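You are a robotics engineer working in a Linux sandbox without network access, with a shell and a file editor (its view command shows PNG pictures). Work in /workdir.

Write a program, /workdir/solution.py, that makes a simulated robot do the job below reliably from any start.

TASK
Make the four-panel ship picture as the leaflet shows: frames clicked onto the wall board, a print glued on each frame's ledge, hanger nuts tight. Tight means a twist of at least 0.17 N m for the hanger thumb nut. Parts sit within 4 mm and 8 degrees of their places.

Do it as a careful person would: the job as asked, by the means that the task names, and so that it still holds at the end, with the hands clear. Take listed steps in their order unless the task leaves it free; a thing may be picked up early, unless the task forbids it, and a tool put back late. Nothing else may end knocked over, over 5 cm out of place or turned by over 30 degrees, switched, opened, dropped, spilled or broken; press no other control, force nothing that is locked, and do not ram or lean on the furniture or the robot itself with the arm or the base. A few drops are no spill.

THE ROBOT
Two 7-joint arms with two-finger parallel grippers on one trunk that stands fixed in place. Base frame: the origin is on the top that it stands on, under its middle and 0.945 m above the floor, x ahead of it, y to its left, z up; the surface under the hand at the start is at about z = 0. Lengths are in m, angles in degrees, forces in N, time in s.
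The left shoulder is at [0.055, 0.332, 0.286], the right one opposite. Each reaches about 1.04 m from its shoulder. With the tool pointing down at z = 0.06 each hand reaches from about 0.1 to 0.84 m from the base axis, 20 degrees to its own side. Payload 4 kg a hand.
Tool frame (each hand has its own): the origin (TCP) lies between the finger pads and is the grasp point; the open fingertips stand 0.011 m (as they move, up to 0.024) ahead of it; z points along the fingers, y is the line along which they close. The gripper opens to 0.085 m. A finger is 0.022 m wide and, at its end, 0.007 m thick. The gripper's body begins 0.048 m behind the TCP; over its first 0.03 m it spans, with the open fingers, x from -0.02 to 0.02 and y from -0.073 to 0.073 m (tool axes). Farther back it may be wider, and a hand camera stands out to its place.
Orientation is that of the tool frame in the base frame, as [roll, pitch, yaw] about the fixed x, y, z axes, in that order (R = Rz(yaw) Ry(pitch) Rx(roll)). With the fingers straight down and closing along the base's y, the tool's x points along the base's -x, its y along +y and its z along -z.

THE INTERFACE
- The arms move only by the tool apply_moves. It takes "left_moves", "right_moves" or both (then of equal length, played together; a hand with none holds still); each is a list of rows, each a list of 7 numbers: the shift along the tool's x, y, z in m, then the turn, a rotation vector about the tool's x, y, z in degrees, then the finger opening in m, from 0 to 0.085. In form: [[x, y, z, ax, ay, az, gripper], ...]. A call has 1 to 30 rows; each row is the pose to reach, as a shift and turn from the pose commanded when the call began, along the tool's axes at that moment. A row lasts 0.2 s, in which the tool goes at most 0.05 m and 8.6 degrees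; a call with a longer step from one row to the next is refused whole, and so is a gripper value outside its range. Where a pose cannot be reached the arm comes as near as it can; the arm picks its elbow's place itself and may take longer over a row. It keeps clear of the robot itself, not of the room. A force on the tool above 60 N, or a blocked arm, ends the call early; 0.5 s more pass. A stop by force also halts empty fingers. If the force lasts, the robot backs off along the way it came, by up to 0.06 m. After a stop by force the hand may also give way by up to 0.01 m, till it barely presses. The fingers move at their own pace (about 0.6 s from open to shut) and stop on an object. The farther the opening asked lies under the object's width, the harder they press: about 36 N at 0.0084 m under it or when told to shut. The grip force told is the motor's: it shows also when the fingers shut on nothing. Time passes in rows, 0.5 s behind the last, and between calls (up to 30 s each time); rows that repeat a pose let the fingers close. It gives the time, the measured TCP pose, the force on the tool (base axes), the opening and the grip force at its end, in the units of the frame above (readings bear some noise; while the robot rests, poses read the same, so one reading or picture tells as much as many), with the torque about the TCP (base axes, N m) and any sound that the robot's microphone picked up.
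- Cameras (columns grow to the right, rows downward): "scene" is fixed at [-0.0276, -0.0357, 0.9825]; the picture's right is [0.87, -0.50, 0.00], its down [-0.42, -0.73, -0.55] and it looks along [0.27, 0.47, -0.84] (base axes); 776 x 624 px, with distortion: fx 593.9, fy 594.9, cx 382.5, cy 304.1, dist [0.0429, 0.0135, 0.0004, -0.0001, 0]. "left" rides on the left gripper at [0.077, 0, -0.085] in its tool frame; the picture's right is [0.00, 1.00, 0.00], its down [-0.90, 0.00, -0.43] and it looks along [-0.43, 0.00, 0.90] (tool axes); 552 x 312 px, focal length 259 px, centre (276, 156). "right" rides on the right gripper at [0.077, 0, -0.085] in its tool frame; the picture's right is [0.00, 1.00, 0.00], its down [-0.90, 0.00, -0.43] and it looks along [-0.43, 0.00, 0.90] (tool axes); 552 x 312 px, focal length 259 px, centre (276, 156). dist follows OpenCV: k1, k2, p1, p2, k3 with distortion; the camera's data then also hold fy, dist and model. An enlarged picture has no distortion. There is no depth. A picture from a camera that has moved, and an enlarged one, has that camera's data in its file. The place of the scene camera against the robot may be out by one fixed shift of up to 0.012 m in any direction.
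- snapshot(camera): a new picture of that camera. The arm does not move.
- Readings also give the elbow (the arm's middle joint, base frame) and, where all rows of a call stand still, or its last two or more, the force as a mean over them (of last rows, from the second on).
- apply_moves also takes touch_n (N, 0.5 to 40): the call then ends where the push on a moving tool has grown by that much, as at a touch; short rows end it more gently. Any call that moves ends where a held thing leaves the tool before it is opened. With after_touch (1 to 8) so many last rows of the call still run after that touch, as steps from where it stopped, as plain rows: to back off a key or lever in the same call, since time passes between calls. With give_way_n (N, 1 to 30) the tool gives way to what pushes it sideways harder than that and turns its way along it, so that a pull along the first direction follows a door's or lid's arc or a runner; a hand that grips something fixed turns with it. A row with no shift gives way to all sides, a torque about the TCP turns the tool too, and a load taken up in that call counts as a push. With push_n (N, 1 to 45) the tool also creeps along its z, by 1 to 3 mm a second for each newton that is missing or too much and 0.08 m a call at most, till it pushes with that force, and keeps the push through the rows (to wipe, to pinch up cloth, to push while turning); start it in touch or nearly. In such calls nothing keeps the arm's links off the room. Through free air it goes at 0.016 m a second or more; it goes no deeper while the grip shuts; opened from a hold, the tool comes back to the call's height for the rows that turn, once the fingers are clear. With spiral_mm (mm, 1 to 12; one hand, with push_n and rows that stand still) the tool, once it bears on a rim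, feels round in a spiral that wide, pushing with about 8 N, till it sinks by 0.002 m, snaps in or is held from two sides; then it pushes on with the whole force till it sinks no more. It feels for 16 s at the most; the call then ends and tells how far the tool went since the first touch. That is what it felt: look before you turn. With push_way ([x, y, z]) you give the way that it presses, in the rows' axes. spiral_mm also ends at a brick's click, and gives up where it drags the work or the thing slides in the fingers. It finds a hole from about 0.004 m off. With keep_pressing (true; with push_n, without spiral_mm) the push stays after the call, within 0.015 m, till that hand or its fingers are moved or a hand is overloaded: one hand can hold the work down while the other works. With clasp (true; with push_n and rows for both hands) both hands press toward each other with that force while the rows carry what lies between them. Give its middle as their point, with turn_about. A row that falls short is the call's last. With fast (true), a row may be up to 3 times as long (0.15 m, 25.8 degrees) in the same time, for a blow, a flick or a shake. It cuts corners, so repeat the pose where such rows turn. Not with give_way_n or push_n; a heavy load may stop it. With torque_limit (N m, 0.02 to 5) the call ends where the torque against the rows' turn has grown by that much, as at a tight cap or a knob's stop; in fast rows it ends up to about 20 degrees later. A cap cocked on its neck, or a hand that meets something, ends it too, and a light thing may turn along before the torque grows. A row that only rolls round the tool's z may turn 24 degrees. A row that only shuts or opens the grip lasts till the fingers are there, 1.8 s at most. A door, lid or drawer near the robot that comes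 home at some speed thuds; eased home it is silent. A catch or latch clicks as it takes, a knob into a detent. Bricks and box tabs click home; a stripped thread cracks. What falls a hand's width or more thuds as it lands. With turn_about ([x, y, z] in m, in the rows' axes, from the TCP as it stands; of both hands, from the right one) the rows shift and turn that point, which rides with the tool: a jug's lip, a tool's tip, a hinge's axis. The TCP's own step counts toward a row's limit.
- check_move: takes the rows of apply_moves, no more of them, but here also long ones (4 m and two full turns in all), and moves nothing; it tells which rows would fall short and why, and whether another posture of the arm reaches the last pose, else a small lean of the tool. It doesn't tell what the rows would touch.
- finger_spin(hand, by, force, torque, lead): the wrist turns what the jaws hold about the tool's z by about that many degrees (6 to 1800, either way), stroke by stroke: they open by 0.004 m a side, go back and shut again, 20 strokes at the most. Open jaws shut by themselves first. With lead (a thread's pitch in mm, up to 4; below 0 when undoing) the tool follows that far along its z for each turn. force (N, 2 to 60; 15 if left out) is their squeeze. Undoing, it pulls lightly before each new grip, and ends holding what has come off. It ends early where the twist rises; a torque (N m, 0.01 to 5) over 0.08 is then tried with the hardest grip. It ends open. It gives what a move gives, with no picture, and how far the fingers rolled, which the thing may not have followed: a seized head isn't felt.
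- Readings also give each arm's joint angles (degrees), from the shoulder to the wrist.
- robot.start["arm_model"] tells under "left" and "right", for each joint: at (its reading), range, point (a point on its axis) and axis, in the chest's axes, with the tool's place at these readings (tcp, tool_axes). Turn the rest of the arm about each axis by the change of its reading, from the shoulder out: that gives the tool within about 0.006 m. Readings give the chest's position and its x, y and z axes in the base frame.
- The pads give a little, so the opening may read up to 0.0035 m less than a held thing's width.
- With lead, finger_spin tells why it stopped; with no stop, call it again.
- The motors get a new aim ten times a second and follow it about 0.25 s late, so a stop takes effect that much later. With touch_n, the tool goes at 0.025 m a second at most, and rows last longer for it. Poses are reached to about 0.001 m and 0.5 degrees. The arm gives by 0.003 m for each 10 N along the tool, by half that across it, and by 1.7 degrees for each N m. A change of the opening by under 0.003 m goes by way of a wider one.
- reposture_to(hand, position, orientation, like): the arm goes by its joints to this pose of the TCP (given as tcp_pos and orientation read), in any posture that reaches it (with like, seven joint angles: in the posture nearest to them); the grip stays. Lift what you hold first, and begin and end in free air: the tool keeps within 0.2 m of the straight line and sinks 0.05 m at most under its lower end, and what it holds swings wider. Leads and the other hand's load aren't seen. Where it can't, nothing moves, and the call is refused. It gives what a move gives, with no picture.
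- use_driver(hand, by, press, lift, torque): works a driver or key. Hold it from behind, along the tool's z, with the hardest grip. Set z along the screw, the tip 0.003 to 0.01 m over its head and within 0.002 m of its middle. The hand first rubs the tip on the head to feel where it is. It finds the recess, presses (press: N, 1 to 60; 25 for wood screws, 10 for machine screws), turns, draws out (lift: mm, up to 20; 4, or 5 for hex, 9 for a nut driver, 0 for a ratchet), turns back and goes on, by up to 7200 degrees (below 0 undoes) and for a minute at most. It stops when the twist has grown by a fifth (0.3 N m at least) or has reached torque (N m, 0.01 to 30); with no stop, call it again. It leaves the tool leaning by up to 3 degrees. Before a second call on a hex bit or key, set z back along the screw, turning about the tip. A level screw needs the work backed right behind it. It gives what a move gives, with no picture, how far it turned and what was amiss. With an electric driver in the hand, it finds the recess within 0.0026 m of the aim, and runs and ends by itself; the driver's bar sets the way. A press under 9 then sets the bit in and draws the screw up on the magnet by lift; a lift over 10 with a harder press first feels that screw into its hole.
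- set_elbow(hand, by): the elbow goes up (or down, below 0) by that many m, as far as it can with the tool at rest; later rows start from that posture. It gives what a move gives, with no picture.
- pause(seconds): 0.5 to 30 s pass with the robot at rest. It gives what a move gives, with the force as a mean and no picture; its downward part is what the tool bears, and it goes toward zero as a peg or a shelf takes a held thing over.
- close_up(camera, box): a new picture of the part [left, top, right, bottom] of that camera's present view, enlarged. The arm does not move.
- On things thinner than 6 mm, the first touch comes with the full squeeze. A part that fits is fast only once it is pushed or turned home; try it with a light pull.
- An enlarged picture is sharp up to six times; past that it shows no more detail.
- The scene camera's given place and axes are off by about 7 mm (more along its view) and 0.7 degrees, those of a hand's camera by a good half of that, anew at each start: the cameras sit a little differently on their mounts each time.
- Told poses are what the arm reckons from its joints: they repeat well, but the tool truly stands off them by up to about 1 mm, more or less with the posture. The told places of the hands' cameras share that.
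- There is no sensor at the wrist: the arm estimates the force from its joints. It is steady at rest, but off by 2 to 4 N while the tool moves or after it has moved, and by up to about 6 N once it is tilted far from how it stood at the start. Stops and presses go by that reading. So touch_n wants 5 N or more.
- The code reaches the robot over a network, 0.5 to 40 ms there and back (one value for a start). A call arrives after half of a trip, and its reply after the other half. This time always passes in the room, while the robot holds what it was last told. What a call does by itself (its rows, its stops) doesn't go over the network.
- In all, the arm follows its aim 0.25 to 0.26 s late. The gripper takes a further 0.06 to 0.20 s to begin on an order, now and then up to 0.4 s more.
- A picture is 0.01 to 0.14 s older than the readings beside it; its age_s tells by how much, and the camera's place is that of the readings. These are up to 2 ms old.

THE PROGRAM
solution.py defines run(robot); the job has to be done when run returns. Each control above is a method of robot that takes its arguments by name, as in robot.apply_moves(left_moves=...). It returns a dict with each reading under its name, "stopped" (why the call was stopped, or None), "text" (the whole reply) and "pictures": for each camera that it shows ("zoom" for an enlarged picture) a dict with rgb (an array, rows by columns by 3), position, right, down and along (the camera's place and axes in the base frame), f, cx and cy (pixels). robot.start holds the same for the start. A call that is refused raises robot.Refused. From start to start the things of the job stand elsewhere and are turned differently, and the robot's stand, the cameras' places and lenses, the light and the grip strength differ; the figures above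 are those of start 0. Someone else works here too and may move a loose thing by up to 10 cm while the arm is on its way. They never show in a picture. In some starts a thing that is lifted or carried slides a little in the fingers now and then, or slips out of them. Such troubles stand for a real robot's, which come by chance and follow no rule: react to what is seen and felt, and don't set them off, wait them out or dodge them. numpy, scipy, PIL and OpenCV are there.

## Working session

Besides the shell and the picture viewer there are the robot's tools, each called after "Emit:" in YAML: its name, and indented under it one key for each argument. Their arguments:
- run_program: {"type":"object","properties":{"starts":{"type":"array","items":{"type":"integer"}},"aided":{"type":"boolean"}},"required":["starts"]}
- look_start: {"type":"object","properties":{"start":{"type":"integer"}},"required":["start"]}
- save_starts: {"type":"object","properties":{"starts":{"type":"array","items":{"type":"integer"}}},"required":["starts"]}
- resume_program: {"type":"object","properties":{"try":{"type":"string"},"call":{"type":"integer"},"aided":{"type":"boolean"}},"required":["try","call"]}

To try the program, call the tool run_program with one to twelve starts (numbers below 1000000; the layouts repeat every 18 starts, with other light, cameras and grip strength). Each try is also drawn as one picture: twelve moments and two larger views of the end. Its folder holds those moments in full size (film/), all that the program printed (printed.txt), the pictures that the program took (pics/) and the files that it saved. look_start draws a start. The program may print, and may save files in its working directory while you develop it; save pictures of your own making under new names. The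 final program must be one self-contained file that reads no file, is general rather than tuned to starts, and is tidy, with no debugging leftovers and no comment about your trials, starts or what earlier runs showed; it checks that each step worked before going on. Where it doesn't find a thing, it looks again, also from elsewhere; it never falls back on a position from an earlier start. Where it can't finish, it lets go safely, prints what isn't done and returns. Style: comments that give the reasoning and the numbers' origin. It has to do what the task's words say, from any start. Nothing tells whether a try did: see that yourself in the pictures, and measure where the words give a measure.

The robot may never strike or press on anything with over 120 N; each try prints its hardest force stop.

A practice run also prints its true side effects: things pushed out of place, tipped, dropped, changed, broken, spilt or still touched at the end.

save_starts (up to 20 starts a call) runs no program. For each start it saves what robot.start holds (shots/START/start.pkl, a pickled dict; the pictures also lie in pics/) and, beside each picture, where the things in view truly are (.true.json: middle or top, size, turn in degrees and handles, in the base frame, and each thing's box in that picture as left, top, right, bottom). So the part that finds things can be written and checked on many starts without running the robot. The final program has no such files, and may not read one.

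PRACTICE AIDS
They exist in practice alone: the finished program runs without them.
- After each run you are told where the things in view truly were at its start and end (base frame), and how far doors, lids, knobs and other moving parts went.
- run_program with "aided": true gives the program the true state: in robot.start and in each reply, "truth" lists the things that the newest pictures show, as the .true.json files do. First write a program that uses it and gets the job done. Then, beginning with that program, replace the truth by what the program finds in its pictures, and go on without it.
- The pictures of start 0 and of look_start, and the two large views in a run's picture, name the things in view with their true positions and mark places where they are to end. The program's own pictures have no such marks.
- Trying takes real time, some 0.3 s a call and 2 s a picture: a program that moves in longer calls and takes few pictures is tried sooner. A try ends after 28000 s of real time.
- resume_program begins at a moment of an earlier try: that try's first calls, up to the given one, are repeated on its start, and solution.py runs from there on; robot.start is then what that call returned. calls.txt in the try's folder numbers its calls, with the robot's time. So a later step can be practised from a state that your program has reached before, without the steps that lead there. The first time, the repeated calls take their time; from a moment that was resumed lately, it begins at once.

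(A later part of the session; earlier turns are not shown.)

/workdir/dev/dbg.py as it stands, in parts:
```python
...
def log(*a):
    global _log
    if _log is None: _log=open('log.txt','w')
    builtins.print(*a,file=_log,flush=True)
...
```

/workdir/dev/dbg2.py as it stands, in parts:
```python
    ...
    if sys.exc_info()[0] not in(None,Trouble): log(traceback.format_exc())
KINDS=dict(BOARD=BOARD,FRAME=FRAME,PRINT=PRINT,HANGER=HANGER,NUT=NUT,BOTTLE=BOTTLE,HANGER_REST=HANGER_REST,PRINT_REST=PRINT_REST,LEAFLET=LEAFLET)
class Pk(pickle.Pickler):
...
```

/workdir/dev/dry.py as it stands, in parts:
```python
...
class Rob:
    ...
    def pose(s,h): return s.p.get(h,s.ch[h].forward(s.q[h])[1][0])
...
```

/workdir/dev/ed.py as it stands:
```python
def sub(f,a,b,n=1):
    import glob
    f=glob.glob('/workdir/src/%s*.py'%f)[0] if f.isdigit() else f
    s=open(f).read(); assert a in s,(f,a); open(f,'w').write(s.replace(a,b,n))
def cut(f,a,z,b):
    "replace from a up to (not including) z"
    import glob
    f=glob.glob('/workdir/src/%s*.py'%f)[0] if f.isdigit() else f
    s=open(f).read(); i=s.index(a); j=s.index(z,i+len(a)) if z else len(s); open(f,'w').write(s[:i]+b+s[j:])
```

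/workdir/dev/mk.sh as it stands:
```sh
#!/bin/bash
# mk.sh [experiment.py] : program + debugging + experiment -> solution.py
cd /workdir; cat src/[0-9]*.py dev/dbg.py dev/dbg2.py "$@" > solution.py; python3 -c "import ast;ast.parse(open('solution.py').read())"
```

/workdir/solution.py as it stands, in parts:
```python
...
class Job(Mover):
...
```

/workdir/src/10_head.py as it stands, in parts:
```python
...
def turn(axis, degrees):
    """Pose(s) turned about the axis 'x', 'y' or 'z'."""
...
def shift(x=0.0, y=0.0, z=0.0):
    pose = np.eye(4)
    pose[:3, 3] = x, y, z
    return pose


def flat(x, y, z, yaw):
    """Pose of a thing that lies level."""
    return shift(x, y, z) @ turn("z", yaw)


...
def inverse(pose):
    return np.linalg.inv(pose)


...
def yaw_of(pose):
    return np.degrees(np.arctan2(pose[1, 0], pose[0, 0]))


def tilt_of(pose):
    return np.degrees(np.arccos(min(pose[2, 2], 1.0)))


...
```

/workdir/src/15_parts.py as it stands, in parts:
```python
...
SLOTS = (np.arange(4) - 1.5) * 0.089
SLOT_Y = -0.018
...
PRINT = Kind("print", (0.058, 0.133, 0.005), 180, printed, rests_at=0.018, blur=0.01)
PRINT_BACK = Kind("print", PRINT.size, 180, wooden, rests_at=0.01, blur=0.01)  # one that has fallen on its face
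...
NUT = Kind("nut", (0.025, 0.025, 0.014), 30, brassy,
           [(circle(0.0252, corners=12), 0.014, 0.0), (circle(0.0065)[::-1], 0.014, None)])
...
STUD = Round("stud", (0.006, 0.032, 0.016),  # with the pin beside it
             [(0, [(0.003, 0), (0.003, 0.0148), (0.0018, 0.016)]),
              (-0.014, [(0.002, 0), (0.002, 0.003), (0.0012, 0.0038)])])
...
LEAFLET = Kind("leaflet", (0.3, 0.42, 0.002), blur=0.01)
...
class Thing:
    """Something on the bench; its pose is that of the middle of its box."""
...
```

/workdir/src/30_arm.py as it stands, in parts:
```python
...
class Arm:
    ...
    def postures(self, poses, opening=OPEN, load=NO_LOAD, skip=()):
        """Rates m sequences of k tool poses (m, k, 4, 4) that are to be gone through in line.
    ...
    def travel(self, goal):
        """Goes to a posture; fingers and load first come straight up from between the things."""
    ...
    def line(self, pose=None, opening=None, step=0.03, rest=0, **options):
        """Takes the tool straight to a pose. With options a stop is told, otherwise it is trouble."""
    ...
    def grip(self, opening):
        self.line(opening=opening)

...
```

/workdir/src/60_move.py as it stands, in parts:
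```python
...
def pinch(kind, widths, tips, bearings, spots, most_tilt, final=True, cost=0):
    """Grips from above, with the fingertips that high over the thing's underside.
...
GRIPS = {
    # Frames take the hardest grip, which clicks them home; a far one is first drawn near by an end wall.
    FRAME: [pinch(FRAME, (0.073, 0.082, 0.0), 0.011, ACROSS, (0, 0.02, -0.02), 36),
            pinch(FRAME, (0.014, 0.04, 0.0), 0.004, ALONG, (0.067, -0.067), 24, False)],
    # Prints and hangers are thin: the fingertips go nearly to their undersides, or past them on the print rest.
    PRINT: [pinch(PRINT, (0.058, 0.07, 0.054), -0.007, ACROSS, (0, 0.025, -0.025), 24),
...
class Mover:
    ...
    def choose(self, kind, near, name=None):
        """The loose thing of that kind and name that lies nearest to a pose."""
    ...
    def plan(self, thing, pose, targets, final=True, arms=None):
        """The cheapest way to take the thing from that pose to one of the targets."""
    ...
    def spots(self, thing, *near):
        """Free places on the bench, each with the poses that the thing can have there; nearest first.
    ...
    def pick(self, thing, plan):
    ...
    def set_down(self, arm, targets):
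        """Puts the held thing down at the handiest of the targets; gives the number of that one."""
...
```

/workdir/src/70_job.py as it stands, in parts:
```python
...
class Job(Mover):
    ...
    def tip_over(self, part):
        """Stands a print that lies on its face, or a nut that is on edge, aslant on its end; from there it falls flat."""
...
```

```bash
cd /workdir && export OMP_NUM_THREADS=1 && python3 - <<'E'
import sys; sys.path.insert(0,'dev')
from ed import *
sub('dev/dbg2.py','LEAFLET=LEAFLET)','LEAFLET=LEAFLET,PRINT_BACK=PRINT_BACK,STUD=STUD)')
E
cat > dev/x38.py <<'E'

_cwd=os.getcwd()
if _cwd.endswith('start0'):   # bottle falls over; prints laid off
    MAXPRINT=22; SKIP={15,16,17,18,19,20}
    _bbm=Job.board_by_mark; _done=set()
    def _b(self,arm,x):
        p=_bbm(self,arm,x)
        if arm.held.kind is PRINT and x not in _done:
            _done.add(x); c=shift(x,SLOT_Y); e=[flat(.003,0,0,0),flat(0,.003,0,0),flat(0,0,0,2.8),flat(-.0025,-.0025,0,0)][list(SLOTS).index(x)]
            log('    ~EXPERIMENT offset',e[:2,3],yaw_of(e)); p=p@c@e@inverse(c)
        return p
    Job.board_by_mark=_b
    def HOOK(job,i):
        if i==6:
            arm=next(a for a in job.arms if a.held); b=arm.held
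            spot=job.spots(Thing(PRINT,job.board.pose),job.board.pose)[0][0]
            T=np.array([shift(*spot[:2,3],.085)@turn('z',a)@turn('y',125)@turn('z',r) for a in range(0,360,30) for r in range(0,360,45)])
            c,j=arm.postures((T@inverse(b.pose))[:,None],.038,arm.load,skip=[arm.other]); log('    ~EXPERIMENT drop bottle',c.min(),spot[:2,3])
            arm.travel(j[c.argmin()]); arm.grip(.07); arm.line(rest=5); arm.line(shift(z=.1)@arm.aim)
if _cwd.endswith('start54'):  # print falls on its face
    MAXPRINT=22; SKIP={3,4,11,12,13,14,16,19,20}
    def HOOK(job,i):
        if i==5: job.glued|=set(SLOTS[2:])
        if i==7:
            p=job.choose(PRINT,job.board.pose,'rock print'); sp=job.spots(p,p.pose)[0]
            job.set_down(job.pick(p,job.plan(p,p.pose,sp)),sp)
            g=GRIPS[PRINT]; GRIPS[PRINT]=GRIPS[PRINT_BACK]; log('    ~EXPERIMENT flip')
            try: job.tip_over(p)
            except Trouble as e: log('    ~EXPERIMENT failed',e)
            GRIPS[PRINT]=g
if _cwd.endswith('start72'):  # nut on edge
    MAXPRINT=22; SKIP=set(range(1,15))
    def HOOK(job,i):
        if i==17:
            p=job.choose(NUT,job.board.pose); sp=job.spots(p,job.board.pose)[0][0]
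            T=np.array([shift(*sp[:2,3],.0135)@turn('z',a)@turn('x',90)@turn('z',15+r) for a in range(0,360,30) for r in range(0,360,30)])
            g=GRIPS[NUT]; h=pinch(NUT,(0.024,0.038,0.0),0.003,range(15,360,30),(0,),48); k=np.array([180-tilt_of(x)>40 for x in h.poses])
            GRIPS[NUT]=[h._replace(poses=h.poses[k],costs=h.costs[k])]; log('    ~EXPERIMENT edge')
            try:
                arm=job.pick(p,job.plan(p,p.pose,T)); tools=T@inverse(p.pose); ok=np.abs(tools[:,2,1])<.1
                job.set_down(arm,T[ok]); p.pose=flat(*p.pose[:2,3],.007,0); p.doubtful=True
            except Trouble as e: log('    ~EXPERIMENT failed',e)
            GRIPS[NUT]=g
E
dev/mk.sh dev/x38.py; cat dev/s.sh dev/l.sh dev/v.sh
```

```text
#!/bin/bash
# s.sh run-prefix : short summary of each start
for d in /workdir/runs/$1*; do echo "== $(basename $d) $(grep '^STEP' $d/log.txt | tail -1) | $(tail -1 $d/log.txt | cut -c1-100)"; grep -a "^PRINT\|^FAILED\|Error\|REFUSED\|on board\|thud\|crack" $d/log.txt | cut -c1-${2:-420}; done
#!/bin/bash
# l.sh run from to [width]: log between call numbers, terse
d=$(ls -d /workdir/runs/$1* | head -1); awk -v a=$2 -v b=$3 '/^  #/{n=substr($1,2)+0} n>=a&&n<=b' $d/log.txt | grep -av "snapshot\|close_up\|~fit" | sed "s/ q=\[[^]]*\]//; s/'head pan,tilt: \[[^]]*\]',* *//; s/ \[\]$//; s/[\"']stopped in row [0-9]* ([a-z]* hand): the force on the tool changed by as much.*/TOUCH/; s/stopped in row/row/; s/apply_ //; s/-0\.0,/0,/g; s/ 0\.0,/ 0,/g; s/\[0\.0,/[0,/; s/{'touch_n': \([0-9]*\)}/T\1/; s/'push_way': \[[^]]*\]//; s/ tz=[-0-9.]*//; s/; the commanded pose.*//; s/, /,/g" | grep -av "repost dq=[0-9]* *p=.*gf=[0-9.]* *$" | uniq | cut -c1-${4:-170}
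#!/bin/bash
# v.sh run from to [width] : log between STEP from and STEP to, tidied
d=$(ls -d /workdir/runs/$1* | head -1); awk -v a=$2 -v b=$3 '/^STEP/{on=($2>=a&&$2<=b)} on' $d/log.txt | grep -v "repost dq=[0-9]* *p.*\] $\|snapshot\|close_up" | sed "s/ q=\[[^]]*\]//; s/[\"']stopped in row [0-9]* ([a-z]* hand): the force on the tool changed by as much.*/TOUCH/; s/stopped in row/row/; s/apply_ //; s/-0\.0,/0,/g; s/ 0\.0,/ 0,/g; s/\[0\.0,/[0,/; s/{'touch_n': \([0-9]*\)}/T\1/; s/, /,/g" | cut -c1-${4:-200}
```

Emit:
run_program:
  starts: [0,54,72,146,150,153,156,157,158,159,160,161]
  aided: true

```text
start 0: the program ran to its end; ended at 568 s after 275 calls; force stops 0; side effects: none; picture: runs/038_start0/film.png
truly, at the start (base frame, m): wall board middle [0.318, 0.5, 0.015], turned -90.0 degrees; rock print middle [0.482, 0.13, 0.021], turned -92.0 degrees; bow print middle [0.318, 0.135, 0.021], turned -92.0 degrees; stern print middle [0.479, 0.04, 0.021], turned -92.0 degrees; wave print middle [0.315, 0.045, 0.021], turned -92.0 degrees; brass wall hanger middle [0.133, 0.565, 0.002], turned 54.0 degrees; brass wall hanger middle [0.171, 0.74, 0.002], turned -70.0 degrees; small box frame middle [0.228, 0.851, 0.011], turned -123.0 degrees; small box frame middle [0.379, 0.996, 0.011], turned -2.0 degrees; small box frame middle [0.495, 0.797, 0.011], turned -86.0 degrees; small box frame middle [0.505, 0.951, 0.011], turned 4.0 degrees; hanger thumb nut middle [0.134, 0.235, 0.007], turned -34.0 degrees; hanger thumb nut middle [0.186, 0.298, 0.007], turned 174.0 degrees; print rest middle [0.398, 0.087, 0.009], turned -92.0 degrees; small glue bottle middle [0.381, 0.228, 0.063], turned -95.0 degrees; fourth turn button middle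 [0.336, -0.137, 0.026], turned to 0.0 degrees (shut 0.0, open 110.0)
truly, at the end (base frame, m): wall board middle [0.318, 0.501, 0.015], turned -90.0 degrees; rock print middle [0.482, 0.13, 0.021], turned -92.0 degrees; bow print middle [0.318, 0.133, 0.021], turned -91.0 degrees; stern print middle [0.479, 0.04, 0.021], turned -92.0 degrees; wave print middle [0.315, 0.045, 0.021], turned -92.0 degrees; brass wall hanger middle [0.133, 0.565, 0.002], turned 54.0 degrees; small box frame middle [0.3, 0.634, 0.025], turned -90.0 degrees; small box frame middle [0.3, 0.367, 0.025], turned 90.0 degrees; small box frame middle [0.3, 0.545, 0.025], turned -90.0 degrees; small box frame middle [0.3, 0.456, 0.025], turned 90.0 degrees; hanger thumb nut middle [0.134, 0.235, 0.007], turned -34.0 degrees; hanger thumb nut middle [0.186, 0.298, 0.007], turned 174.0 degrees; hanger rest middle [0.32, 0.732, 0.005], turned 0.0 degrees
truly, parts that move: fourth turn button turns from 0 (shut) to 110 (open) degrees: 0 at the start, 0 to 0 on the way, 0 at the end; second turn button turns from 0 (shut) to 110 (open) degrees: 0 at the start, 0 to 0 on the way, 0 at the end; sixth turn button turns from 0 (shut) to 110 (open) degrees: 0 at the start, 0 to 0 on the way, 0 at the end; fifth turn button turns from 0 (shut) to 110 (open) degrees: 0 at the start, 0 to 0 on the way, 0 at the end

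start 54: the program ran to its end; ended at 975 s after 486 calls; force stops 0; side effects: none; picture: runs/038_start54/film.png
truly, at the start (base frame, m): wall board middle [0.318, 0.5, 0.015], turned -90.0 degrees; rock print middle [0.482, 0.13, 0.021], turned -92.0 degrees; bow print middle [0.318, 0.135, 0.021], turned -92.0 degrees; stern print middle [0.479, 0.04, 0.021], turned -92.0 degrees; wave print middle [0.315, 0.045, 0.021], turned -92.0 degrees; brass wall hanger middle [0.132, 0.565, 0.002], turned 54.0 degrees; brass wall hanger middle [0.17, 0.741, 0.002], turned -70.0 degrees; small box frame middle [0.228, 0.851, 0.011], turned -123.0 degrees; small box frame middle [0.378, 0.996, 0.011], turned -2.0 degrees; small box frame middle [0.495, 0.797, 0.011], turned -86.0 degrees; small box frame middle [0.504, 0.951, 0.011], turned 4.0 degrees; hanger thumb nut middle [0.134, 0.235, 0.007], turned -34.0 degrees; hanger thumb nut middle [0.186, 0.298, 0.007], turned 174.0 degrees; print rest middle [0.398, 0.087, 0.009], turned -92.0 degrees; small glue bottle middle [0.381, 0.228, 0.063], turned -95.0 degrees; fourth turn button middle [0.336, -0.137, 0.026], turned to 0.0 degrees (shut 0.0, open 110.0)
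truly, at the end (base frame, m): wall board middle [0.316, 0.5, 0.015], turned -89.0 degrees; rock print middle [0.295, 0.633, 0.034], turned -89.0 degrees; bow print middle [0.298, 0.545, 0.034], turned -90.0 degrees; stern print middle [0.479, 0.04, 0.021], turned -92.0 degrees; wave print middle [0.315, 0.045, 0.021], turned -92.0 degrees; brass wall hanger middle [0.132, 0.565, 0.002], turned 54.0 degrees; brass wall hanger middle [0.409, 0.621, 0.016], turned -91.0 degrees; small box frame middle [0.296, 0.633, 0.025], turned -89.0 degrees; small box frame middle [0.378, 0.996, 0.011], turned -2.0 degrees; small box frame middle [0.297, 0.544, 0.025], turned -89.0 degrees; small box frame middle [0.504, 0.951, 0.011], turned 4.0 degrees; hanger thumb nut middle [0.134, 0.235, 0.007], turned -34.0 degrees; hanger thumb nut middle [0.404, 0.621, 0.025], turned -72.0 degrees; hanger rest middle [0.32, 0.732, 0.005], turned 0.0 degrees
truly, parts that move: fourth turn button turns from 0 (shut) to 110 (open) degrees: 0 at the start, 0 to 0 on the way, 0 at the end; fifth turn button turns from 0 (shut) to 110 (open) degrees: 0 at the start, 0 to 0 on the way, 0 at the end; third turn button turns from 0 (shut) to 110 (open) degrees: 0 at the start, 0 to 0 on the way, 0 at the end; sixth turn button turns from 0 (shut) to 110 (open) degrees: 0 at the start, 0 to 0 on the way, 0 at the end; second turn button turns from 0 (shut) to 110 (open) degrees: 0 at the start, 0 to 0 on the way, 0 at the end

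start 72: the program ran to its end; ended at 767 s after 369 calls; force stops 0; side effects: none; picture: runs/038_start72/film.png
truly, at the start (base frame, m): wall board middle [0.318, 0.5, 0.015], turned -90.0 degrees; rock print middle [0.482, 0.13, 0.021], turned -92.0 degrees; bow print middle [0.318, 0.135, 0.021], turned -92.0 degrees; stern print middle [0.479, 0.04, 0.021], turned -92.0 degrees; wave print middle [0.315, 0.045, 0.021], turned -92.0 degrees; brass wall hanger middle [0.133, 0.565, 0.002], turned 54.0 degrees; brass wall hanger middle [0.171, 0.74, 0.002], turned -70.0 degrees; small box frame middle [0.228, 0.851, 0.011], turned -123.0 degrees; small box frame middle [0.379, 0.996, 0.011], turned -2.0 degrees; small box frame middle [0.495, 0.797, 0.011], turned -86.0 degrees; small box frame middle [0.505, 0.951, 0.011], turned 4.0 degrees; hanger thumb nut middle [0.186, 0.298, 0.007], turned 174.0 degrees; ship picture leaflet middle [0.533, 0.455, 0.133], turned -90.0 degrees; print rest middle [0.398, 0.087, 0.009], turned -92.0 degrees; small glue bottle middle [0.381, 0.228, 0.063], turned -95.0 degrees; fourth turn button middle [0.336, -0.137, 0.026], turned to 0.0 degrees (shut 0.0, open 110.0)
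truly, at the end (base frame, m): wall board middle [0.317, 0.5, 0.015], turned -90.0 degrees; rock print middle [0.482, 0.13, 0.021], turned -92.0 degrees; bow print middle [0.318, 0.135, 0.021], turned -92.0 degrees; stern print middle [0.479, 0.04, 0.021], turned -92.0 degrees; wave print middle [0.315, 0.045, 0.021], turned -92.0 degrees; brass wall hanger middle [0.411, 0.379, 0.016], turned -91.0 degrees; brass wall hanger middle [0.412, 0.621, 0.016], turned -85.0 degrees; small box frame middle [0.228, 0.851, 0.011], turned -123.0 degrees; small box frame middle [0.379, 0.996, 0.011], turned -2.0 degrees; small box frame middle [0.495, 0.797, 0.011], turned -86.0 degrees; small box frame middle [0.505, 0.951, 0.011], turned 4.0 degrees; hanger thumb nut middle [0.407, 0.38, 0.025], turned -156.0 degrees; hanger thumb nut middle [0.408, 0.62, 0.025], turned -30.0 degrees; hanger rest middle [0.32, 0.732, 0.005], turned 0.0 degrees
truly, parts that move: fourth turn button turns from 0 (shut) to 110 (open) degrees: 0 at the start, 0 to 0 on the way, 0 at the end; second turn button turns from 0 (shut) to 110 (open) degrees: 0 at the start, 0 to 0 on the way, 0 at the end; first turn button turns from 0 (shut) to 110 (open) degrees: 0 at the start, 0 to 0 on the way, 0 at the end; sixth turn button turns from 0 (shut) to 110 (open) degrees: 0 at the start, 0 to 0 on the way, 0 at the end; fifth turn button turns from 0 (shut) to 110 (open) degrees: 0 at the start, 0 to 0 on the way, 0 at the end

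start 146: the program ran to its end; ended at 1497 s after 772 calls; force stops 0; side effects: none; picture: runs/038_start146/film.png
truly, at the start (base frame, m): wall board middle [0.32, 0.504, 0.015], turned -90.0 degrees; rock print middle [0.418, 0.19, 0.021], turned -90.0 degrees; bow print middle [0.254, 0.189, 0.021], turned -90.0 degrees; stern print middle [0.419, 0.1, 0.021], turned -90.0 degrees; wave print middle [0.255, 0.099, 0.021], turned -90.0 degrees; brass wall hanger middle [0.149, 0.482, 0.002], turned -67.0 degrees; brass wall hanger middle [0.096, 0.55, 0.002], turned 156.0 degrees; small box frame middle [0.279, 0.84, 0.011], turned -86.0 degrees; small box frame middle [0.354, 1.006, 0.011], turned 179.0 degrees; small box frame middle [0.509, 0.813, 0.011], turned -116.0 degrees; small box frame middle [0.499, 0.992, 0.011], turned 136.0 degrees; hanger thumb nut middle [0.153, 0.398, 0.007], turned 135.0 degrees; hanger thumb nut middle [0.141, 0.035, 0.007], turned -109.0 degrees; print rest middle [0.336, 0.144, 0.009], turned -90.0 degrees; fourth turn button middle [0.336, -0.137, 0.026], turned to 0.0 degrees (shut 0.0, open 110.0); fifth turn button middle [0.415, -0.137, 0.026], turned to 0.0 degrees (shut 0.0, open 110.0)
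truly, at the end (base frame, m): wall board middle [0.32, 0.505, 0.015], turned -89.0 degrees; rock print middle [0.301, 0.638, 0.034], turned -90.0 degrees; bow print middle [0.303, 0.549, 0.034], turned -90.0 degrees; stern print middle [0.303, 0.46, 0.034], turned -90.0 degrees; wave print middle [0.304, 0.371, 0.034], turned -89.0 degrees; brass wall hanger middle [0.412, 0.626, 0.016], turned -89.0 degrees; brass wall hanger middle [0.414, 0.386, 0.016], turned -90.0 degrees; small box frame middle [0.301, 0.638, 0.025], turned -90.0 degrees; small box frame middle [0.302, 0.46, 0.025], turned -89.0 degrees; small box frame middle [0.301, 0.549, 0.025], turned -89.0 degrees; small box frame middle [0.303, 0.371, 0.025], turned -90.0 degrees; hanger thumb nut middle [0.409, 0.626, 0.025], turned -155.0 degrees; hanger thumb nut middle [0.411, 0.386, 0.025], turned -35.0 degrees; hanger rest middle [0.32, 0.732, 0.005], turned 0.0 degrees
truly, parts that move: fourth turn button turns from 0 (shut) to 110 (open) degrees: 0 at the start, 0 to 0 on the way, 0 at the end; fifth turn button turns from 0 (shut) to 110 (open) degrees: 0 at the start, 0 to 0 on the way, 0 at the end; second turn button turns from 0 (shut) to 110 (open) degrees: 0 at the start, 0 to 0 on the way, 0 at the end; sixth turn button turns from 0 (shut) to 110 (open) degrees: 0 at the start, 0 to 0 on the way, 0 at the end

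start 150: the program ran to its end; ended at 1522 s after 802 calls; force stops 0; side effects: none; picture: runs/038_start150/film.png
truly, at the start (base frame, m): wall board middle [0.18, 0.545, 0.015], turned -180.0 degrees; rock print middle [0.34, 0.162, 0.021], turned -95.0 degrees; bow print middle [0.176, 0.176, 0.021], turned -95.0 degrees; stern print middle [0.332, 0.072, 0.021], turned -95.0 degrees; wave print middle [0.169, 0.086, 0.021], turned -95.0 degrees; brass wall hanger middle [0.176, 0.692, 0.012], turned 99.0 degrees; brass wall hanger middle [0.238, 0.786, 0.002], turned -102.0 degrees; small box frame middle [0.097, 0.794, 0.011], turned -92.0 degrees; small box frame middle [0.182, 0.967, 0.011], turned -173.0 degrees; small box frame middle [0.438, 0.826, 0.011], turned -84.0 degrees; small box frame middle [0.326, 0.986, 0.011], turned 154.0 degrees; hanger thumb nut middle [0.209, 0.382, 0.007], turned 50.0 degrees; hanger thumb nut middle [0.259, 0.295, 0.007], turned -168.0 degrees; ship picture leaflet middle [0.486, 0.466, 0.133], turned -88.0 degrees; fifth turn button middle [0.365, -0.137, 0.026], turned to 0.0 degrees (shut 0.0, open 110.0); fourth turn button middle [0.286, -0.137, 0.026], turned to 0.0 degrees (shut 0.0, open 110.0)
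truly, at the end (base frame, m): wall board middle [0.181, 0.547, 0.015], turned 180.0 degrees; rock print middle [0.314, 0.565, 0.034], turned -180.0 degrees; bow print middle [0.226, 0.566, 0.034], turned 180.0 degrees; stern print middle [0.136, 0.566, 0.034], turned -180.0 degrees; wave print middle [0.047, 0.564, 0.034], turned -180.0 degrees; brass wall hanger middle [0.301, 0.454, 0.016], turned 180.0 degrees; brass wall hanger middle [0.061, 0.454, 0.016], turned -180.0 degrees; small box frame middle [0.225, 0.565, 0.025], turned -180.0 degrees; small box frame middle [0.136, 0.565, 0.025], turned 0.0 degrees; small box frame middle [0.314, 0.565, 0.025], turned -180.0 degrees; small box frame middle [0.047, 0.565, 0.025], turned 0.0 degrees; hanger thumb nut middle [0.301, 0.457, 0.025], turned 80.0 degrees; hanger thumb nut middle [0.061, 0.457, 0.025], turned -158.0 degrees; hanger rest middle [0.243, 0.71, 0.005], turned 11.0 degrees; ship picture leaflet middle [0.486, 0.466, 0.133], turned -88.0 degrees
truly, parts that move: fifth turn button turns from 0 (shut) to 110 (open) degrees: 0 at the start, 0 to 0 on the way, 0 at the end; fourth turn button turns from 0 (shut) to 110 (open) degrees: 0 at the start, 0 to 0 on the way, 0 at the end; second turn button turns from 0 (shut) to 110 (open) degrees: 0 at the start, 0 to 0 on the way, 0 at the end; sixth turn button turns from 0 (shut) to 110 (open) degrees: 0 at the start, 0 to 0 on the way, 0 at the end; third turn button turns from 0 (shut) to 110 (open) degrees: 0 at the start, 0 to 0 on the way, 0 at the end

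start 153: the program ran to its end; ended at 932 s after 524 calls; force stops 0; side effects: none; picture: runs/038_start153/film.png
truly, at the start (base frame, m): wall board middle [0.323, 0.512, 0.015], turned -89.0 degrees; rock print middle [0.445, 0.135, 0.021], turned -97.0 degrees; bow print middle [0.282, 0.154, 0.021], turned -97.0 degrees; stern print middle [0.435, 0.046, 0.021], turned -97.0 degrees; wave print middle [0.272, 0.065, 0.021], turned -97.0 degrees; brass wall hanger middle [0.161, 0.573, 0.002], turned 50.0 degrees; brass wall hanger middle [0.352, 0.737, 0.012], turned 80.0 degrees; small box frame middle [0.267, 0.864, 0.011], turned -81.0 degrees; small box frame middle [0.234, 1.014, 0.011], turned 54.0 degrees; small box frame middle [0.469, 0.812, 0.011], turned -94.0 degrees; small box frame middle [0.451, 0.965, 0.011], turned -163.0 degrees; hanger thumb nut middle [0.189, 0.362, 0.007], turned 3.0 degrees; hanger thumb nut middle [0.238, 0.259, 0.007], turned -108.0 degrees; print rest middle [0.359, 0.1, 0.009], turned -97.0 degrees; fifth turn button middle [0.415, -0.137, 0.026], turned to 0.0 degrees (shut 0.0, open 110.0); fourth turn button middle [0.336, -0.137, 0.026], turned to 0.0 degrees (shut 0.0, open 110.0)
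truly, at the end (base frame, m): wall board middle [0.323, 0.512, 0.015], turned -89.0 degrees; rock print middle [0.304, 0.645, 0.034], turned -89.0 degrees; bow print middle [0.307, 0.556, 0.036], turned -89.0 degrees; stern print middle [0.435, 0.046, 0.021], turned -97.0 degrees; wave print middle [0.272, 0.065, 0.021], turned -97.0 degrees; brass wall hanger middle [0.161, 0.573, 0.002], turned 50.0 degrees; brass wall hanger middle [0.352, 0.737, 0.012], turned 80.0 degrees; small box frame middle [0.303, 0.645, 0.025], turned -89.0 degrees; small box frame middle [0.308, 0.378, 0.025], turned 91.0 degrees; small box frame middle [0.304, 0.556, 0.025], turned -89.0 degrees; small box frame middle [0.306, 0.467, 0.025], turned -89.0 degrees; hanger thumb nut middle [0.189, 0.362, 0.007], turned 3.0 degrees; hanger thumb nut middle [0.238, 0.259, 0.007], turned -108.0 degrees; hanger rest middle [0.345, 0.732, 0.005], turned 2.0 degrees
truly, parts that move: fifth turn button turns from 0 (shut) to 110 (open) degrees: 0 at the start, 0 to 0 on the way, 0 at the end; fourth turn button turns from 0 (shut) to 110 (open) degrees: 0 at the start, 0 to 0 on the way, 0 at the end; second turn button turns from 0 (shut) to 110 (open) degrees: 0 at the start, 0 to 0 on the way, 0 at the end; first turn button turns from 0 (shut) to 110 (open) degrees: 0 at the start, 0 to 0 on the way, 0 at the end; sixth turn button turns from 0 (shut) to 110 (open) degrees: 0 at the start, 0 to 0 on the way, 0 at the end; third turn button turns from 0 (shut) to 110 (open) degrees: 0 at the start, 0 to 0 on the way, 0 at the end

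start 156: the program ran to its end; ended at 964 s after 487 calls; force stops 0; side effects: none; picture: runs/038_start156/film.png
truly, at the start (base frame, m): wall board middle [0.213, -0.089, 0.015], turned -85.0 degrees; rock print middle [0.453, -0.419, 0.021], turned -90.0 degrees; bow print middle [0.289, -0.42, 0.021], turned -90.0 degrees; stern print middle [0.453, -0.509, 0.021], turned -90.0 degrees; wave print middle [0.289, -0.51, 0.021], turned -90.0 degrees; brass wall hanger middle [0.289, 0.282, 0.002], turned 90.0 degrees; brass wall hanger middle [0.336, 0.135, 0.012], turned -92.0 degrees; small box frame middle [0.123, 0.172, 0.011], turned -99.0 degrees; small box frame middle [0.207, 0.36, 0.011], turned -80.0 degrees; small box frame middle [0.43, 0.215, 0.011], turned -83.0 degrees; small box frame middle [0.492, 0.357, 0.011], turned -1.0 degrees; hanger thumb nut middle [0.052, -0.252, 0.007], turned -155.0 degrees; hanger thumb nut middle [0.472, -0.599, 0.007], turned 156.0 degrees; ship picture leaflet middle [0.533, -0.113, 0.133], turned -87.0 degrees; small glue bottle middle [0.368, -0.218, 0.063], turned -82.0 degrees; hanger rest middle [0.293, 0.137, 0.005], turned -2.0 degrees
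truly, at the end (base frame, m): wall board middle [0.213, -0.089, 0.015], turned -85.0 degrees; rock print middle [0.183, 0.043, 0.034], turned -85.0 degrees; bow print middle [0.191, -0.046, 0.034], turned -84.0 degrees; stern print middle [0.2, -0.135, 0.034], turned -84.0 degrees; wave print middle [0.208, -0.223, 0.034], turned -85.0 degrees; brass wall hanger middle [0.317, -0.2, 0.016], turned -85.0 degrees; brass wall hanger middle [0.296, 0.039, 0.016], turned -85.0 degrees; small box frame middle [0.182, 0.042, 0.025], turned 95.0 degrees; small box frame middle [0.199, -0.135, 0.025], turned -84.0 degrees; small box frame middle [0.191, -0.046, 0.025], turned -85.0 degrees; small box frame middle [0.208, -0.223, 0.025], turned -84.0 degrees; hanger thumb nut middle [0.052, -0.252, 0.007], turned -155.0 degrees; hanger thumb nut middle [0.472, -0.599, 0.007], turned 156.0 degrees; print rest middle [0.371, -0.464, 0.009], turned -90.0 degrees; long walnut moulding middle [0.365, -0.739, 0.011], turned 0.0 degrees
truly, parts that move: fourth turn button turns from 0 (shut) to 110 (open) degrees: 0 at the start, 0 to 0 on the way, 0 at the end; fifth turn button turns from 0 (shut) to 110 (open) degrees: 0 at the start, 0 to 0 on the way, 0 at the end; third turn button turns from 0 (shut) to 110 (open) degrees: 0 at the start, 0 to 0 on the way, 0 at the end; sixth turn button turns from 0 (shut) to 110 (open) degrees: 0 at the start, 0 to 0 on the way, 0 at the end

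start 157: the program ran to its end; ended at 1434 s after 738 calls; force stops 0; side effects: none; picture: runs/038_start157/film.png
truly, at the start (base frame, m): wall board middle [0.321, 0.496, 0.015], turned -90.0 degrees; rock print middle [0.477, 0.115, 0.021], turned -101.0 degrees; bow print middle [0.316, 0.147, 0.021], turned -101.0 degrees; stern print middle [0.459, 0.027, 0.021], turned -101.0 degrees; wave print middle [0.298, 0.059, 0.021], turned -101.0 degrees; brass wall hanger middle [0.14, 0.516, 0.002], turned -140.0 degrees; brass wall hanger middle [0.068, 0.68, 0.002], turned -79.0 degrees; small box frame middle [0.212, 0.834, 0.011], turned -107.0 degrees; small box frame middle [0.232, 0.991, 0.011], turned 135.0 degrees; small box frame middle [0.509, 0.818, 0.011], turned -54.0 degrees; small box frame middle [0.421, 1.005, 0.011], turned -97.0 degrees; hanger thumb nut middle [0.145, 0.456, 0.007], turned -80.0 degrees; hanger thumb nut middle [0.422, 0.243, 0.007], turned 77.0 degrees; print rest middle [0.388, 0.087, 0.009], turned -101.0 degrees; fifth turn button middle [0.415, -0.137, 0.026], turned to 0.0 degrees (shut 0.0, open 110.0); fourth turn button middle [0.336, -0.137, 0.026], turned to 0.0 degrees (shut 0.0, open 110.0)
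truly, at the end (base frame, m): wall board middle [0.322, 0.496, 0.015], turned -90.0 degrees; rock print middle [0.304, 0.63, 0.034], turned -90.0 degrees; bow print middle [0.304, 0.541, 0.034], turned -90.0 degrees; stern print middle [0.304, 0.452, 0.034], turned -90.0 degrees; wave print middle [0.304, 0.362, 0.034], turned -90.0 degrees; brass wall hanger middle [0.415, 0.616, 0.016], turned -89.0 degrees; brass wall hanger middle [0.416, 0.377, 0.016], turned -90.0 degrees; small box frame middle [0.303, 0.63, 0.025], turned -90.0 degrees; small box frame middle [0.304, 0.452, 0.025], turned -90.0 degrees; small box frame middle [0.304, 0.541, 0.025], turned -90.0 degrees; small box frame middle [0.304, 0.363, 0.025], turned -90.0 degrees; hanger thumb nut middle [0.411, 0.617, 0.025], turned -4.0 degrees; hanger thumb nut middle [0.412, 0.377, 0.025], turned -3.0 degrees; hanger rest middle [0.32, 0.732, 0.005], turned 0.0 degrees
truly, parts that move: fifth turn button turns from 0 (shut) to 110 (open) degrees: 0 at the start, 0 to 0 on the way, 0 at the end; fourth turn button turns from 0 (shut) to 110 (open) degrees: 0 at the start, 0 to 0 on the way, 0 at the end; second turn button turns from 0 (shut) to 110 (open) degrees: 0 at the start, 0 to 0 on the way, 0 at the end; sixth turn button turns from 0 (shut) to 110 (open) degrees: 0 at the start, 0 to 0 on the way, 0 at the end; third turn button turns from 0 (shut) to 110 (open) degrees: 0 at the start, 0 to 0 on the way, 0 at the end

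start 158: the program ran to its end; ended at 1400 s after 677 calls; force stops 0; side effects: none; picture: runs/038_start158/film.png
truly, at the start (base frame, m): wall board middle [0.324, 0.198, 0.015], turned -91.0 degrees; rock print middle [0.416, -0.173, 0.021], turned -86.0 degrees; bow print middle [0.252, -0.184, 0.021], turned -86.0 degrees; stern print middle [0.422, -0.262, 0.021], turned -86.0 degrees; wave print middle [0.258, -0.274, 0.021], turned -86.0 degrees; brass wall hanger middle [0.151, 0.414, 0.002], turned -6.0 degrees; brass wall hanger middle [0.318, 0.441, 0.012], turned -91.0 degrees; small box frame middle [0.28, 0.517, 0.011], turned -88.0 degrees; small box frame middle [0.224, 0.682, 0.011], turned -52.0 degrees; small box frame middle [0.472, 0.537, 0.011], turned -90.0 degrees; small box frame middle [0.414, 0.703, 0.011], turned -21.0 degrees; hanger thumb nut middle [0.203, -0.034, 0.007], turned 120.0 degrees; hanger thumb nut middle [0.093, 0.1, 0.007], turned -35.0 degrees; small glue bottle middle [0.418, -0.06, 0.063], turned -85.0 degrees; ship picture leaflet middle [0.541, 0.207, 0.133], turned -90.0 degrees; hanger rest middle [0.275, 0.442, 0.005], turned -1.0 degrees
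truly, at the end (base frame, m): wall board middle [0.323, 0.197, 0.015], turned -91.0 degrees; rock print middle [0.308, 0.332, 0.034], turned -92.0 degrees; bow print middle [0.306, 0.243, 0.034], turned -91.0 degrees; stern print middle [0.306, 0.152, 0.034], turned -91.0 degrees; wave print middle [0.303, 0.064, 0.034], turned -91.0 degrees; brass wall hanger middle [0.415, 0.076, 0.016], turned -91.0 degrees; brass wall hanger middle [0.419, 0.316, 0.016], turned -93.0 degrees; small box frame middle [0.308, 0.331, 0.025], turned -91.0 degrees; small box frame middle [0.305, 0.153, 0.025], turned -91.0 degrees; small box frame middle [0.306, 0.242, 0.025], turned -91.0 degrees; small box frame middle [0.303, 0.064, 0.025], turned -91.0 degrees; hanger thumb nut middle [0.203, -0.034, 0.007], turned 120.0 degrees; hanger thumb nut middle [0.399, 0.314, 0.03], turned 108.0 degrees; first turn button middle [0.335, -0.623, 0.026], turned to 0.0 degrees (shut 0.0, open 110.0); sixth turn button middle [0.375, -0.561, 0.026], turned to 0.0 degrees (shut 0.0, open 110.0); hanger rest middle [0.275, 0.442, 0.005], turned -1.0 degrees
truly, parts that move: fourth turn button turns from 0 (shut) to 110 (open) degrees: 0 at the start, 0 to 0 on the way, 0 at the end; fifth turn button turns from 0 (shut) to 110 (open) degrees: 0 at the start, 0 to 0 on the way, 0 at the end; third turn button turns from 0 (shut) to 110 (open) degrees: 0 at the start, 0 to 0 on the way, 0 at the end; first turn button turns from 0 (shut) to 110 (open) degrees: 0 at the start, 0 to 0 on the way, 0 at the end; sixth turn button turns from 0 (shut) to 110 (open) degrees: 0 at the start, 0 to 0 on the way, 0 at the end

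start 159: the program ran to its end; ended at 1482 s after 764 calls; force stops 0; side effects: none; picture: runs/038_start159/film.png
truly, at the start (base frame, m): wall board middle [0.317, 0.49, 0.015], turned -91.0 degrees; rock print middle [0.457, 0.175, 0.021], turned -90.0 degrees; bow print middle [0.293, 0.175, 0.021], turned -90.0 degrees; stern print middle [0.457, 0.085, 0.021], turned -90.0 degrees; wave print middle [0.293, 0.085, 0.021], turned -90.0 degrees; brass wall hanger middle [0.117, 0.559, 0.002], turned -161.0 degrees; brass wall hanger middle [0.096, 0.632, 0.002], turned -23.0 degrees; small box frame middle [0.215, 0.83, 0.011], turned -78.0 degrees; small box frame middle [0.277, 0.984, 0.011], turned -12.0 degrees; small box frame middle [0.456, 0.814, 0.011], turned -93.0 degrees; small box frame middle [0.474, 0.993, 0.011], turned -164.0 degrees; hanger thumb nut middle [0.156, 0.358, 0.007], turned -106.0 degrees; hanger thumb nut middle [0.458, 0.002, 0.007], turned -66.0 degrees; ship picture leaflet middle [0.543, 0.523, 0.133], turned -90.0 degrees; print rest middle [0.375, 0.13, 0.009], turned -90.0 degrees; fourth turn button middle [0.336, -0.137, 0.026], turned to 0.0 degrees (shut 0.0, open 110.0)
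truly, at the end (base frame, m): wall board middle [0.312, 0.498, 0.015], turned -89.0 degrees; rock print middle [0.291, 0.632, 0.034], turned -88.0 degrees; bow print middle [0.294, 0.542, 0.034], turned -89.0 degrees; stern print middle [0.295, 0.452, 0.034], turned -89.0 degrees; wave print middle [0.295, 0.365, 0.034], turned -89.0 degrees; brass wall hanger middle [0.404, 0.621, 0.016], turned -87.0 degrees; brass wall hanger middle [0.408, 0.38, 0.016], turned -89.0 degrees; small box frame middle [0.291, 0.632, 0.025], turned -89.0 degrees; small box frame middle [0.294, 0.454, 0.025], turned 91.0 degrees; small box frame middle [0.293, 0.543, 0.025], turned 91.0 degrees; small box frame middle [0.296, 0.365, 0.025], turned -89.0 degrees; hanger thumb nut middle [0.4, 0.62, 0.025], turned 115.0 degrees; hanger thumb nut middle [0.403, 0.38, 0.025], turned -58.0 degrees; hanger rest middle [0.32, 0.732, 0.005], turned 0.0 degrees
truly, parts that move: fourth turn button turns from 0 (shut) to 110 (open) degrees: 0 at the start, 0 to 0 on the way, 0 at the end; second turn button turns from 0 (shut) to 110 (open) degrees: 0 at the start, 0 to 0 on the way, 0 at the end; first turn button turns from 0 (shut) to 110 (open) degrees: 0 at the start, 0 to 0 on the way, 0 at the end; sixth turn button turns from 0 (shut) to 110 (open) degrees: 0 at the start, 0 to 0 on the way, 0 at the end; fifth turn button turns from 0 (shut) to 110 (open) degrees: 0 at the start, 0 to 0 on the way, 0 at the end

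start 160: the program ran to its end; ended at 1413 s after 758 calls; force stops 0; side effects: none; picture: runs/038_start160/film.png
truly, at the start (base frame, m): wall board middle [0.318, 0.5, 0.015], turned -90.0 degrees; rock print middle [0.401, 0.14, 0.021], turned -78.0 degrees; bow print middle [0.24, 0.107, 0.021], turned -78.0 degrees; stern print middle [0.419, 0.052, 0.021], turned -78.0 degrees; wave print middle [0.258, 0.019, 0.021], turned -78.0 degrees; brass wall hanger middle [0.083, 0.526, 0.002], turned -88.0 degrees; brass wall hanger middle [0.258, 0.971, 0.002], turned -63.0 degrees; small box frame middle [0.25, 0.801, 0.011], turned -90.0 degrees; small box frame middle [0.121, 0.953, 0.011], turned 35.0 degrees; small box frame middle [0.503, 0.769, 0.011], turned -90.0 degrees; small box frame middle [0.48, 0.965, 0.011], turned -77.0 degrees; hanger thumb nut middle [0.165, 0.507, 0.007], turned 147.0 degrees; hanger thumb nut middle [0.156, 0.274, 0.007], turned -165.0 degrees; print rest middle [0.329, 0.08, 0.009], turned -78.0 degrees; fifth turn button middle [0.415, -0.137, 0.026], turned to 0.0 degrees (shut 0.0, open 110.0); fourth turn button middle [0.336, -0.137, 0.026], turned to 0.0 degrees (shut 0.0, open 110.0)
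truly, at the end (base frame, m): wall board middle [0.318, 0.5, 0.015], turned -90.0 degrees; rock print middle [0.301, 0.634, 0.034], turned -90.0 degrees; bow print middle [0.3, 0.545, 0.034], turned -90.0 degrees; stern print middle [0.3, 0.455, 0.034], turned -89.0 degrees; wave print middle [0.3, 0.366, 0.034], turned -90.0 degrees; brass wall hanger middle [0.412, 0.38, 0.016], turned -90.0 degrees; brass wall hanger middle [0.413, 0.619, 0.016], turned -94.0 degrees; small box frame middle [0.301, 0.634, 0.025], turned -90.0 degrees; small box frame middle [0.3, 0.456, 0.025], turned 90.0 degrees; small box frame middle [0.3, 0.545, 0.025], turned -90.0 degrees; small box frame middle [0.3, 0.367, 0.025], turned 90.0 degrees; hanger thumb nut middle [0.408, 0.62, 0.025], turned -130.0 degrees; hanger thumb nut middle [0.408, 0.38, 0.025], turned 114.0 degrees; hanger rest middle [0.32, 0.732, 0.005], turned 0.0 degrees
truly, parts that move: fifth turn button turns from 0 (shut) to 110 (open) degrees: 0 at the start, 0 to 0 on the way, 0 at the end; fourth turn button turns from 0 (shut) to 110 (open) degrees: 0 at the start, 0 to 0 on the way, 0 at the end; second turn button turns from 0 (shut) to 110 (open) degrees: 0 at the start, 0 to 0 on the way, 0 at the end; first turn button turns from 0 (shut) to 110 (open) degrees: 0 at the start, 0 to 0 on the way, 0 at the end; sixth turn button turns from 0 (shut) to 110 (open) degrees: 0 at the start, 0 to 0 on the way, 0 at the end; third turn button turns from 0 (shut) to 110 (open) degrees: 0 at the start, 0 to 0 on the way, 0 at the end

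start 161: the program ran to its end; ended at 970 s after 529 calls; force stops 0; side effects: none; picture: runs/038_start161/film.png
truly, at the start (base frame, m): wall board middle [0.318, 0.5, 0.015], turned -90.0 degrees; rock print middle [0.482, 0.117, 0.021], turned -107.0 degrees; bow print middle [0.325, 0.164, 0.021], turned -107.0 degrees; stern print middle [0.456, 0.031, 0.021], turned -107.0 degrees; wave print middle [0.299, 0.078, 0.021], turned -107.0 degrees; brass wall hanger middle [0.188, 0.738, 0.002], turned -72.0 degrees; brass wall hanger middle [0.145, 0.636, 0.002], turned -163.0 degrees; small box frame middle [0.262, 0.818, 0.011], turned -90.0 degrees; small box frame middle [0.282, 0.978, 0.011], turned 139.0 degrees; small box frame middle [0.431, 0.818, 0.011], turned -92.0 degrees; small box frame middle [0.499, 0.995, 0.011], turned 134.0 degrees; hanger thumb nut middle [0.133, 0.51, 0.007], turned 102.0 degrees; hanger thumb nut middle [0.18, 0.537, 0.007], turned 136.0 degrees; print rest middle [0.391, 0.098, 0.009], turned -107.0 degrees; fifth turn button middle [0.415, -0.137, 0.026], turned to 0.0 degrees (shut 0.0, open 110.0); fourth turn button middle [0.336, -0.137, 0.026], turned to 0.0 degrees (shut 0.0, open 110.0)
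truly, at the end (base frame, m): wall board middle [0.319, 0.501, 0.015], turned -90.0 degrees; rock print middle [0.301, 0.634, 0.034], turned -89.0 degrees; bow print middle [0.302, 0.546, 0.036], turned -90.0 degrees; stern print middle [0.456, 0.031, 0.021], turned -107.0 degrees; wave print middle [0.299, 0.078, 0.021], turned -107.0 degrees; brass wall hanger middle [0.188, 0.738, 0.002], turned -72.0 degrees; brass wall hanger middle [0.145, 0.636, 0.002], turned -163.0 degrees; small box frame middle [0.3, 0.634, 0.025], turned -90.0 degrees; small box frame middle [0.301, 0.456, 0.025], turned -90.0 degrees; small box frame middle [0.301, 0.545, 0.025], turned -90.0 degrees; small box frame middle [0.301, 0.367, 0.025], turned -90.0 degrees; hanger thumb nut middle [0.133, 0.51, 0.007], turned 102.0 degrees; hanger thumb nut middle [0.18, 0.537, 0.007], turned 136.0 degrees; hanger rest middle [0.32, 0.732, 0.005], turned 0.0 degrees
truly, parts that move: fifth turn button turns from 0 (shut) to 110 (open) degrees: 0 at the start, 0 to 0 on the way, 0 at the end; fourth turn button turns from 0 (shut) to 110 (open) degrees: 0 at the start, 0 to 0 on the way, 0 at the end; second turn button turns from 0 (shut) to 110 (open) degrees: 0 at the start, 0 to 0 on the way, 0 at the end; first turn button turns from 0 (shut) to 110 (open) degrees: 0 at the start, 0 to 0 on the way, 0 at the end; sixth turn button turns from 0 (shut) to 110 (open) degrees: 0 at the start, 0 to 0 on the way, 0 at the end; third turn button turns from 0 (shut) to 110 (open) degrees: 0 at the start, 0 to 0 on the way, 0 at the end
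```

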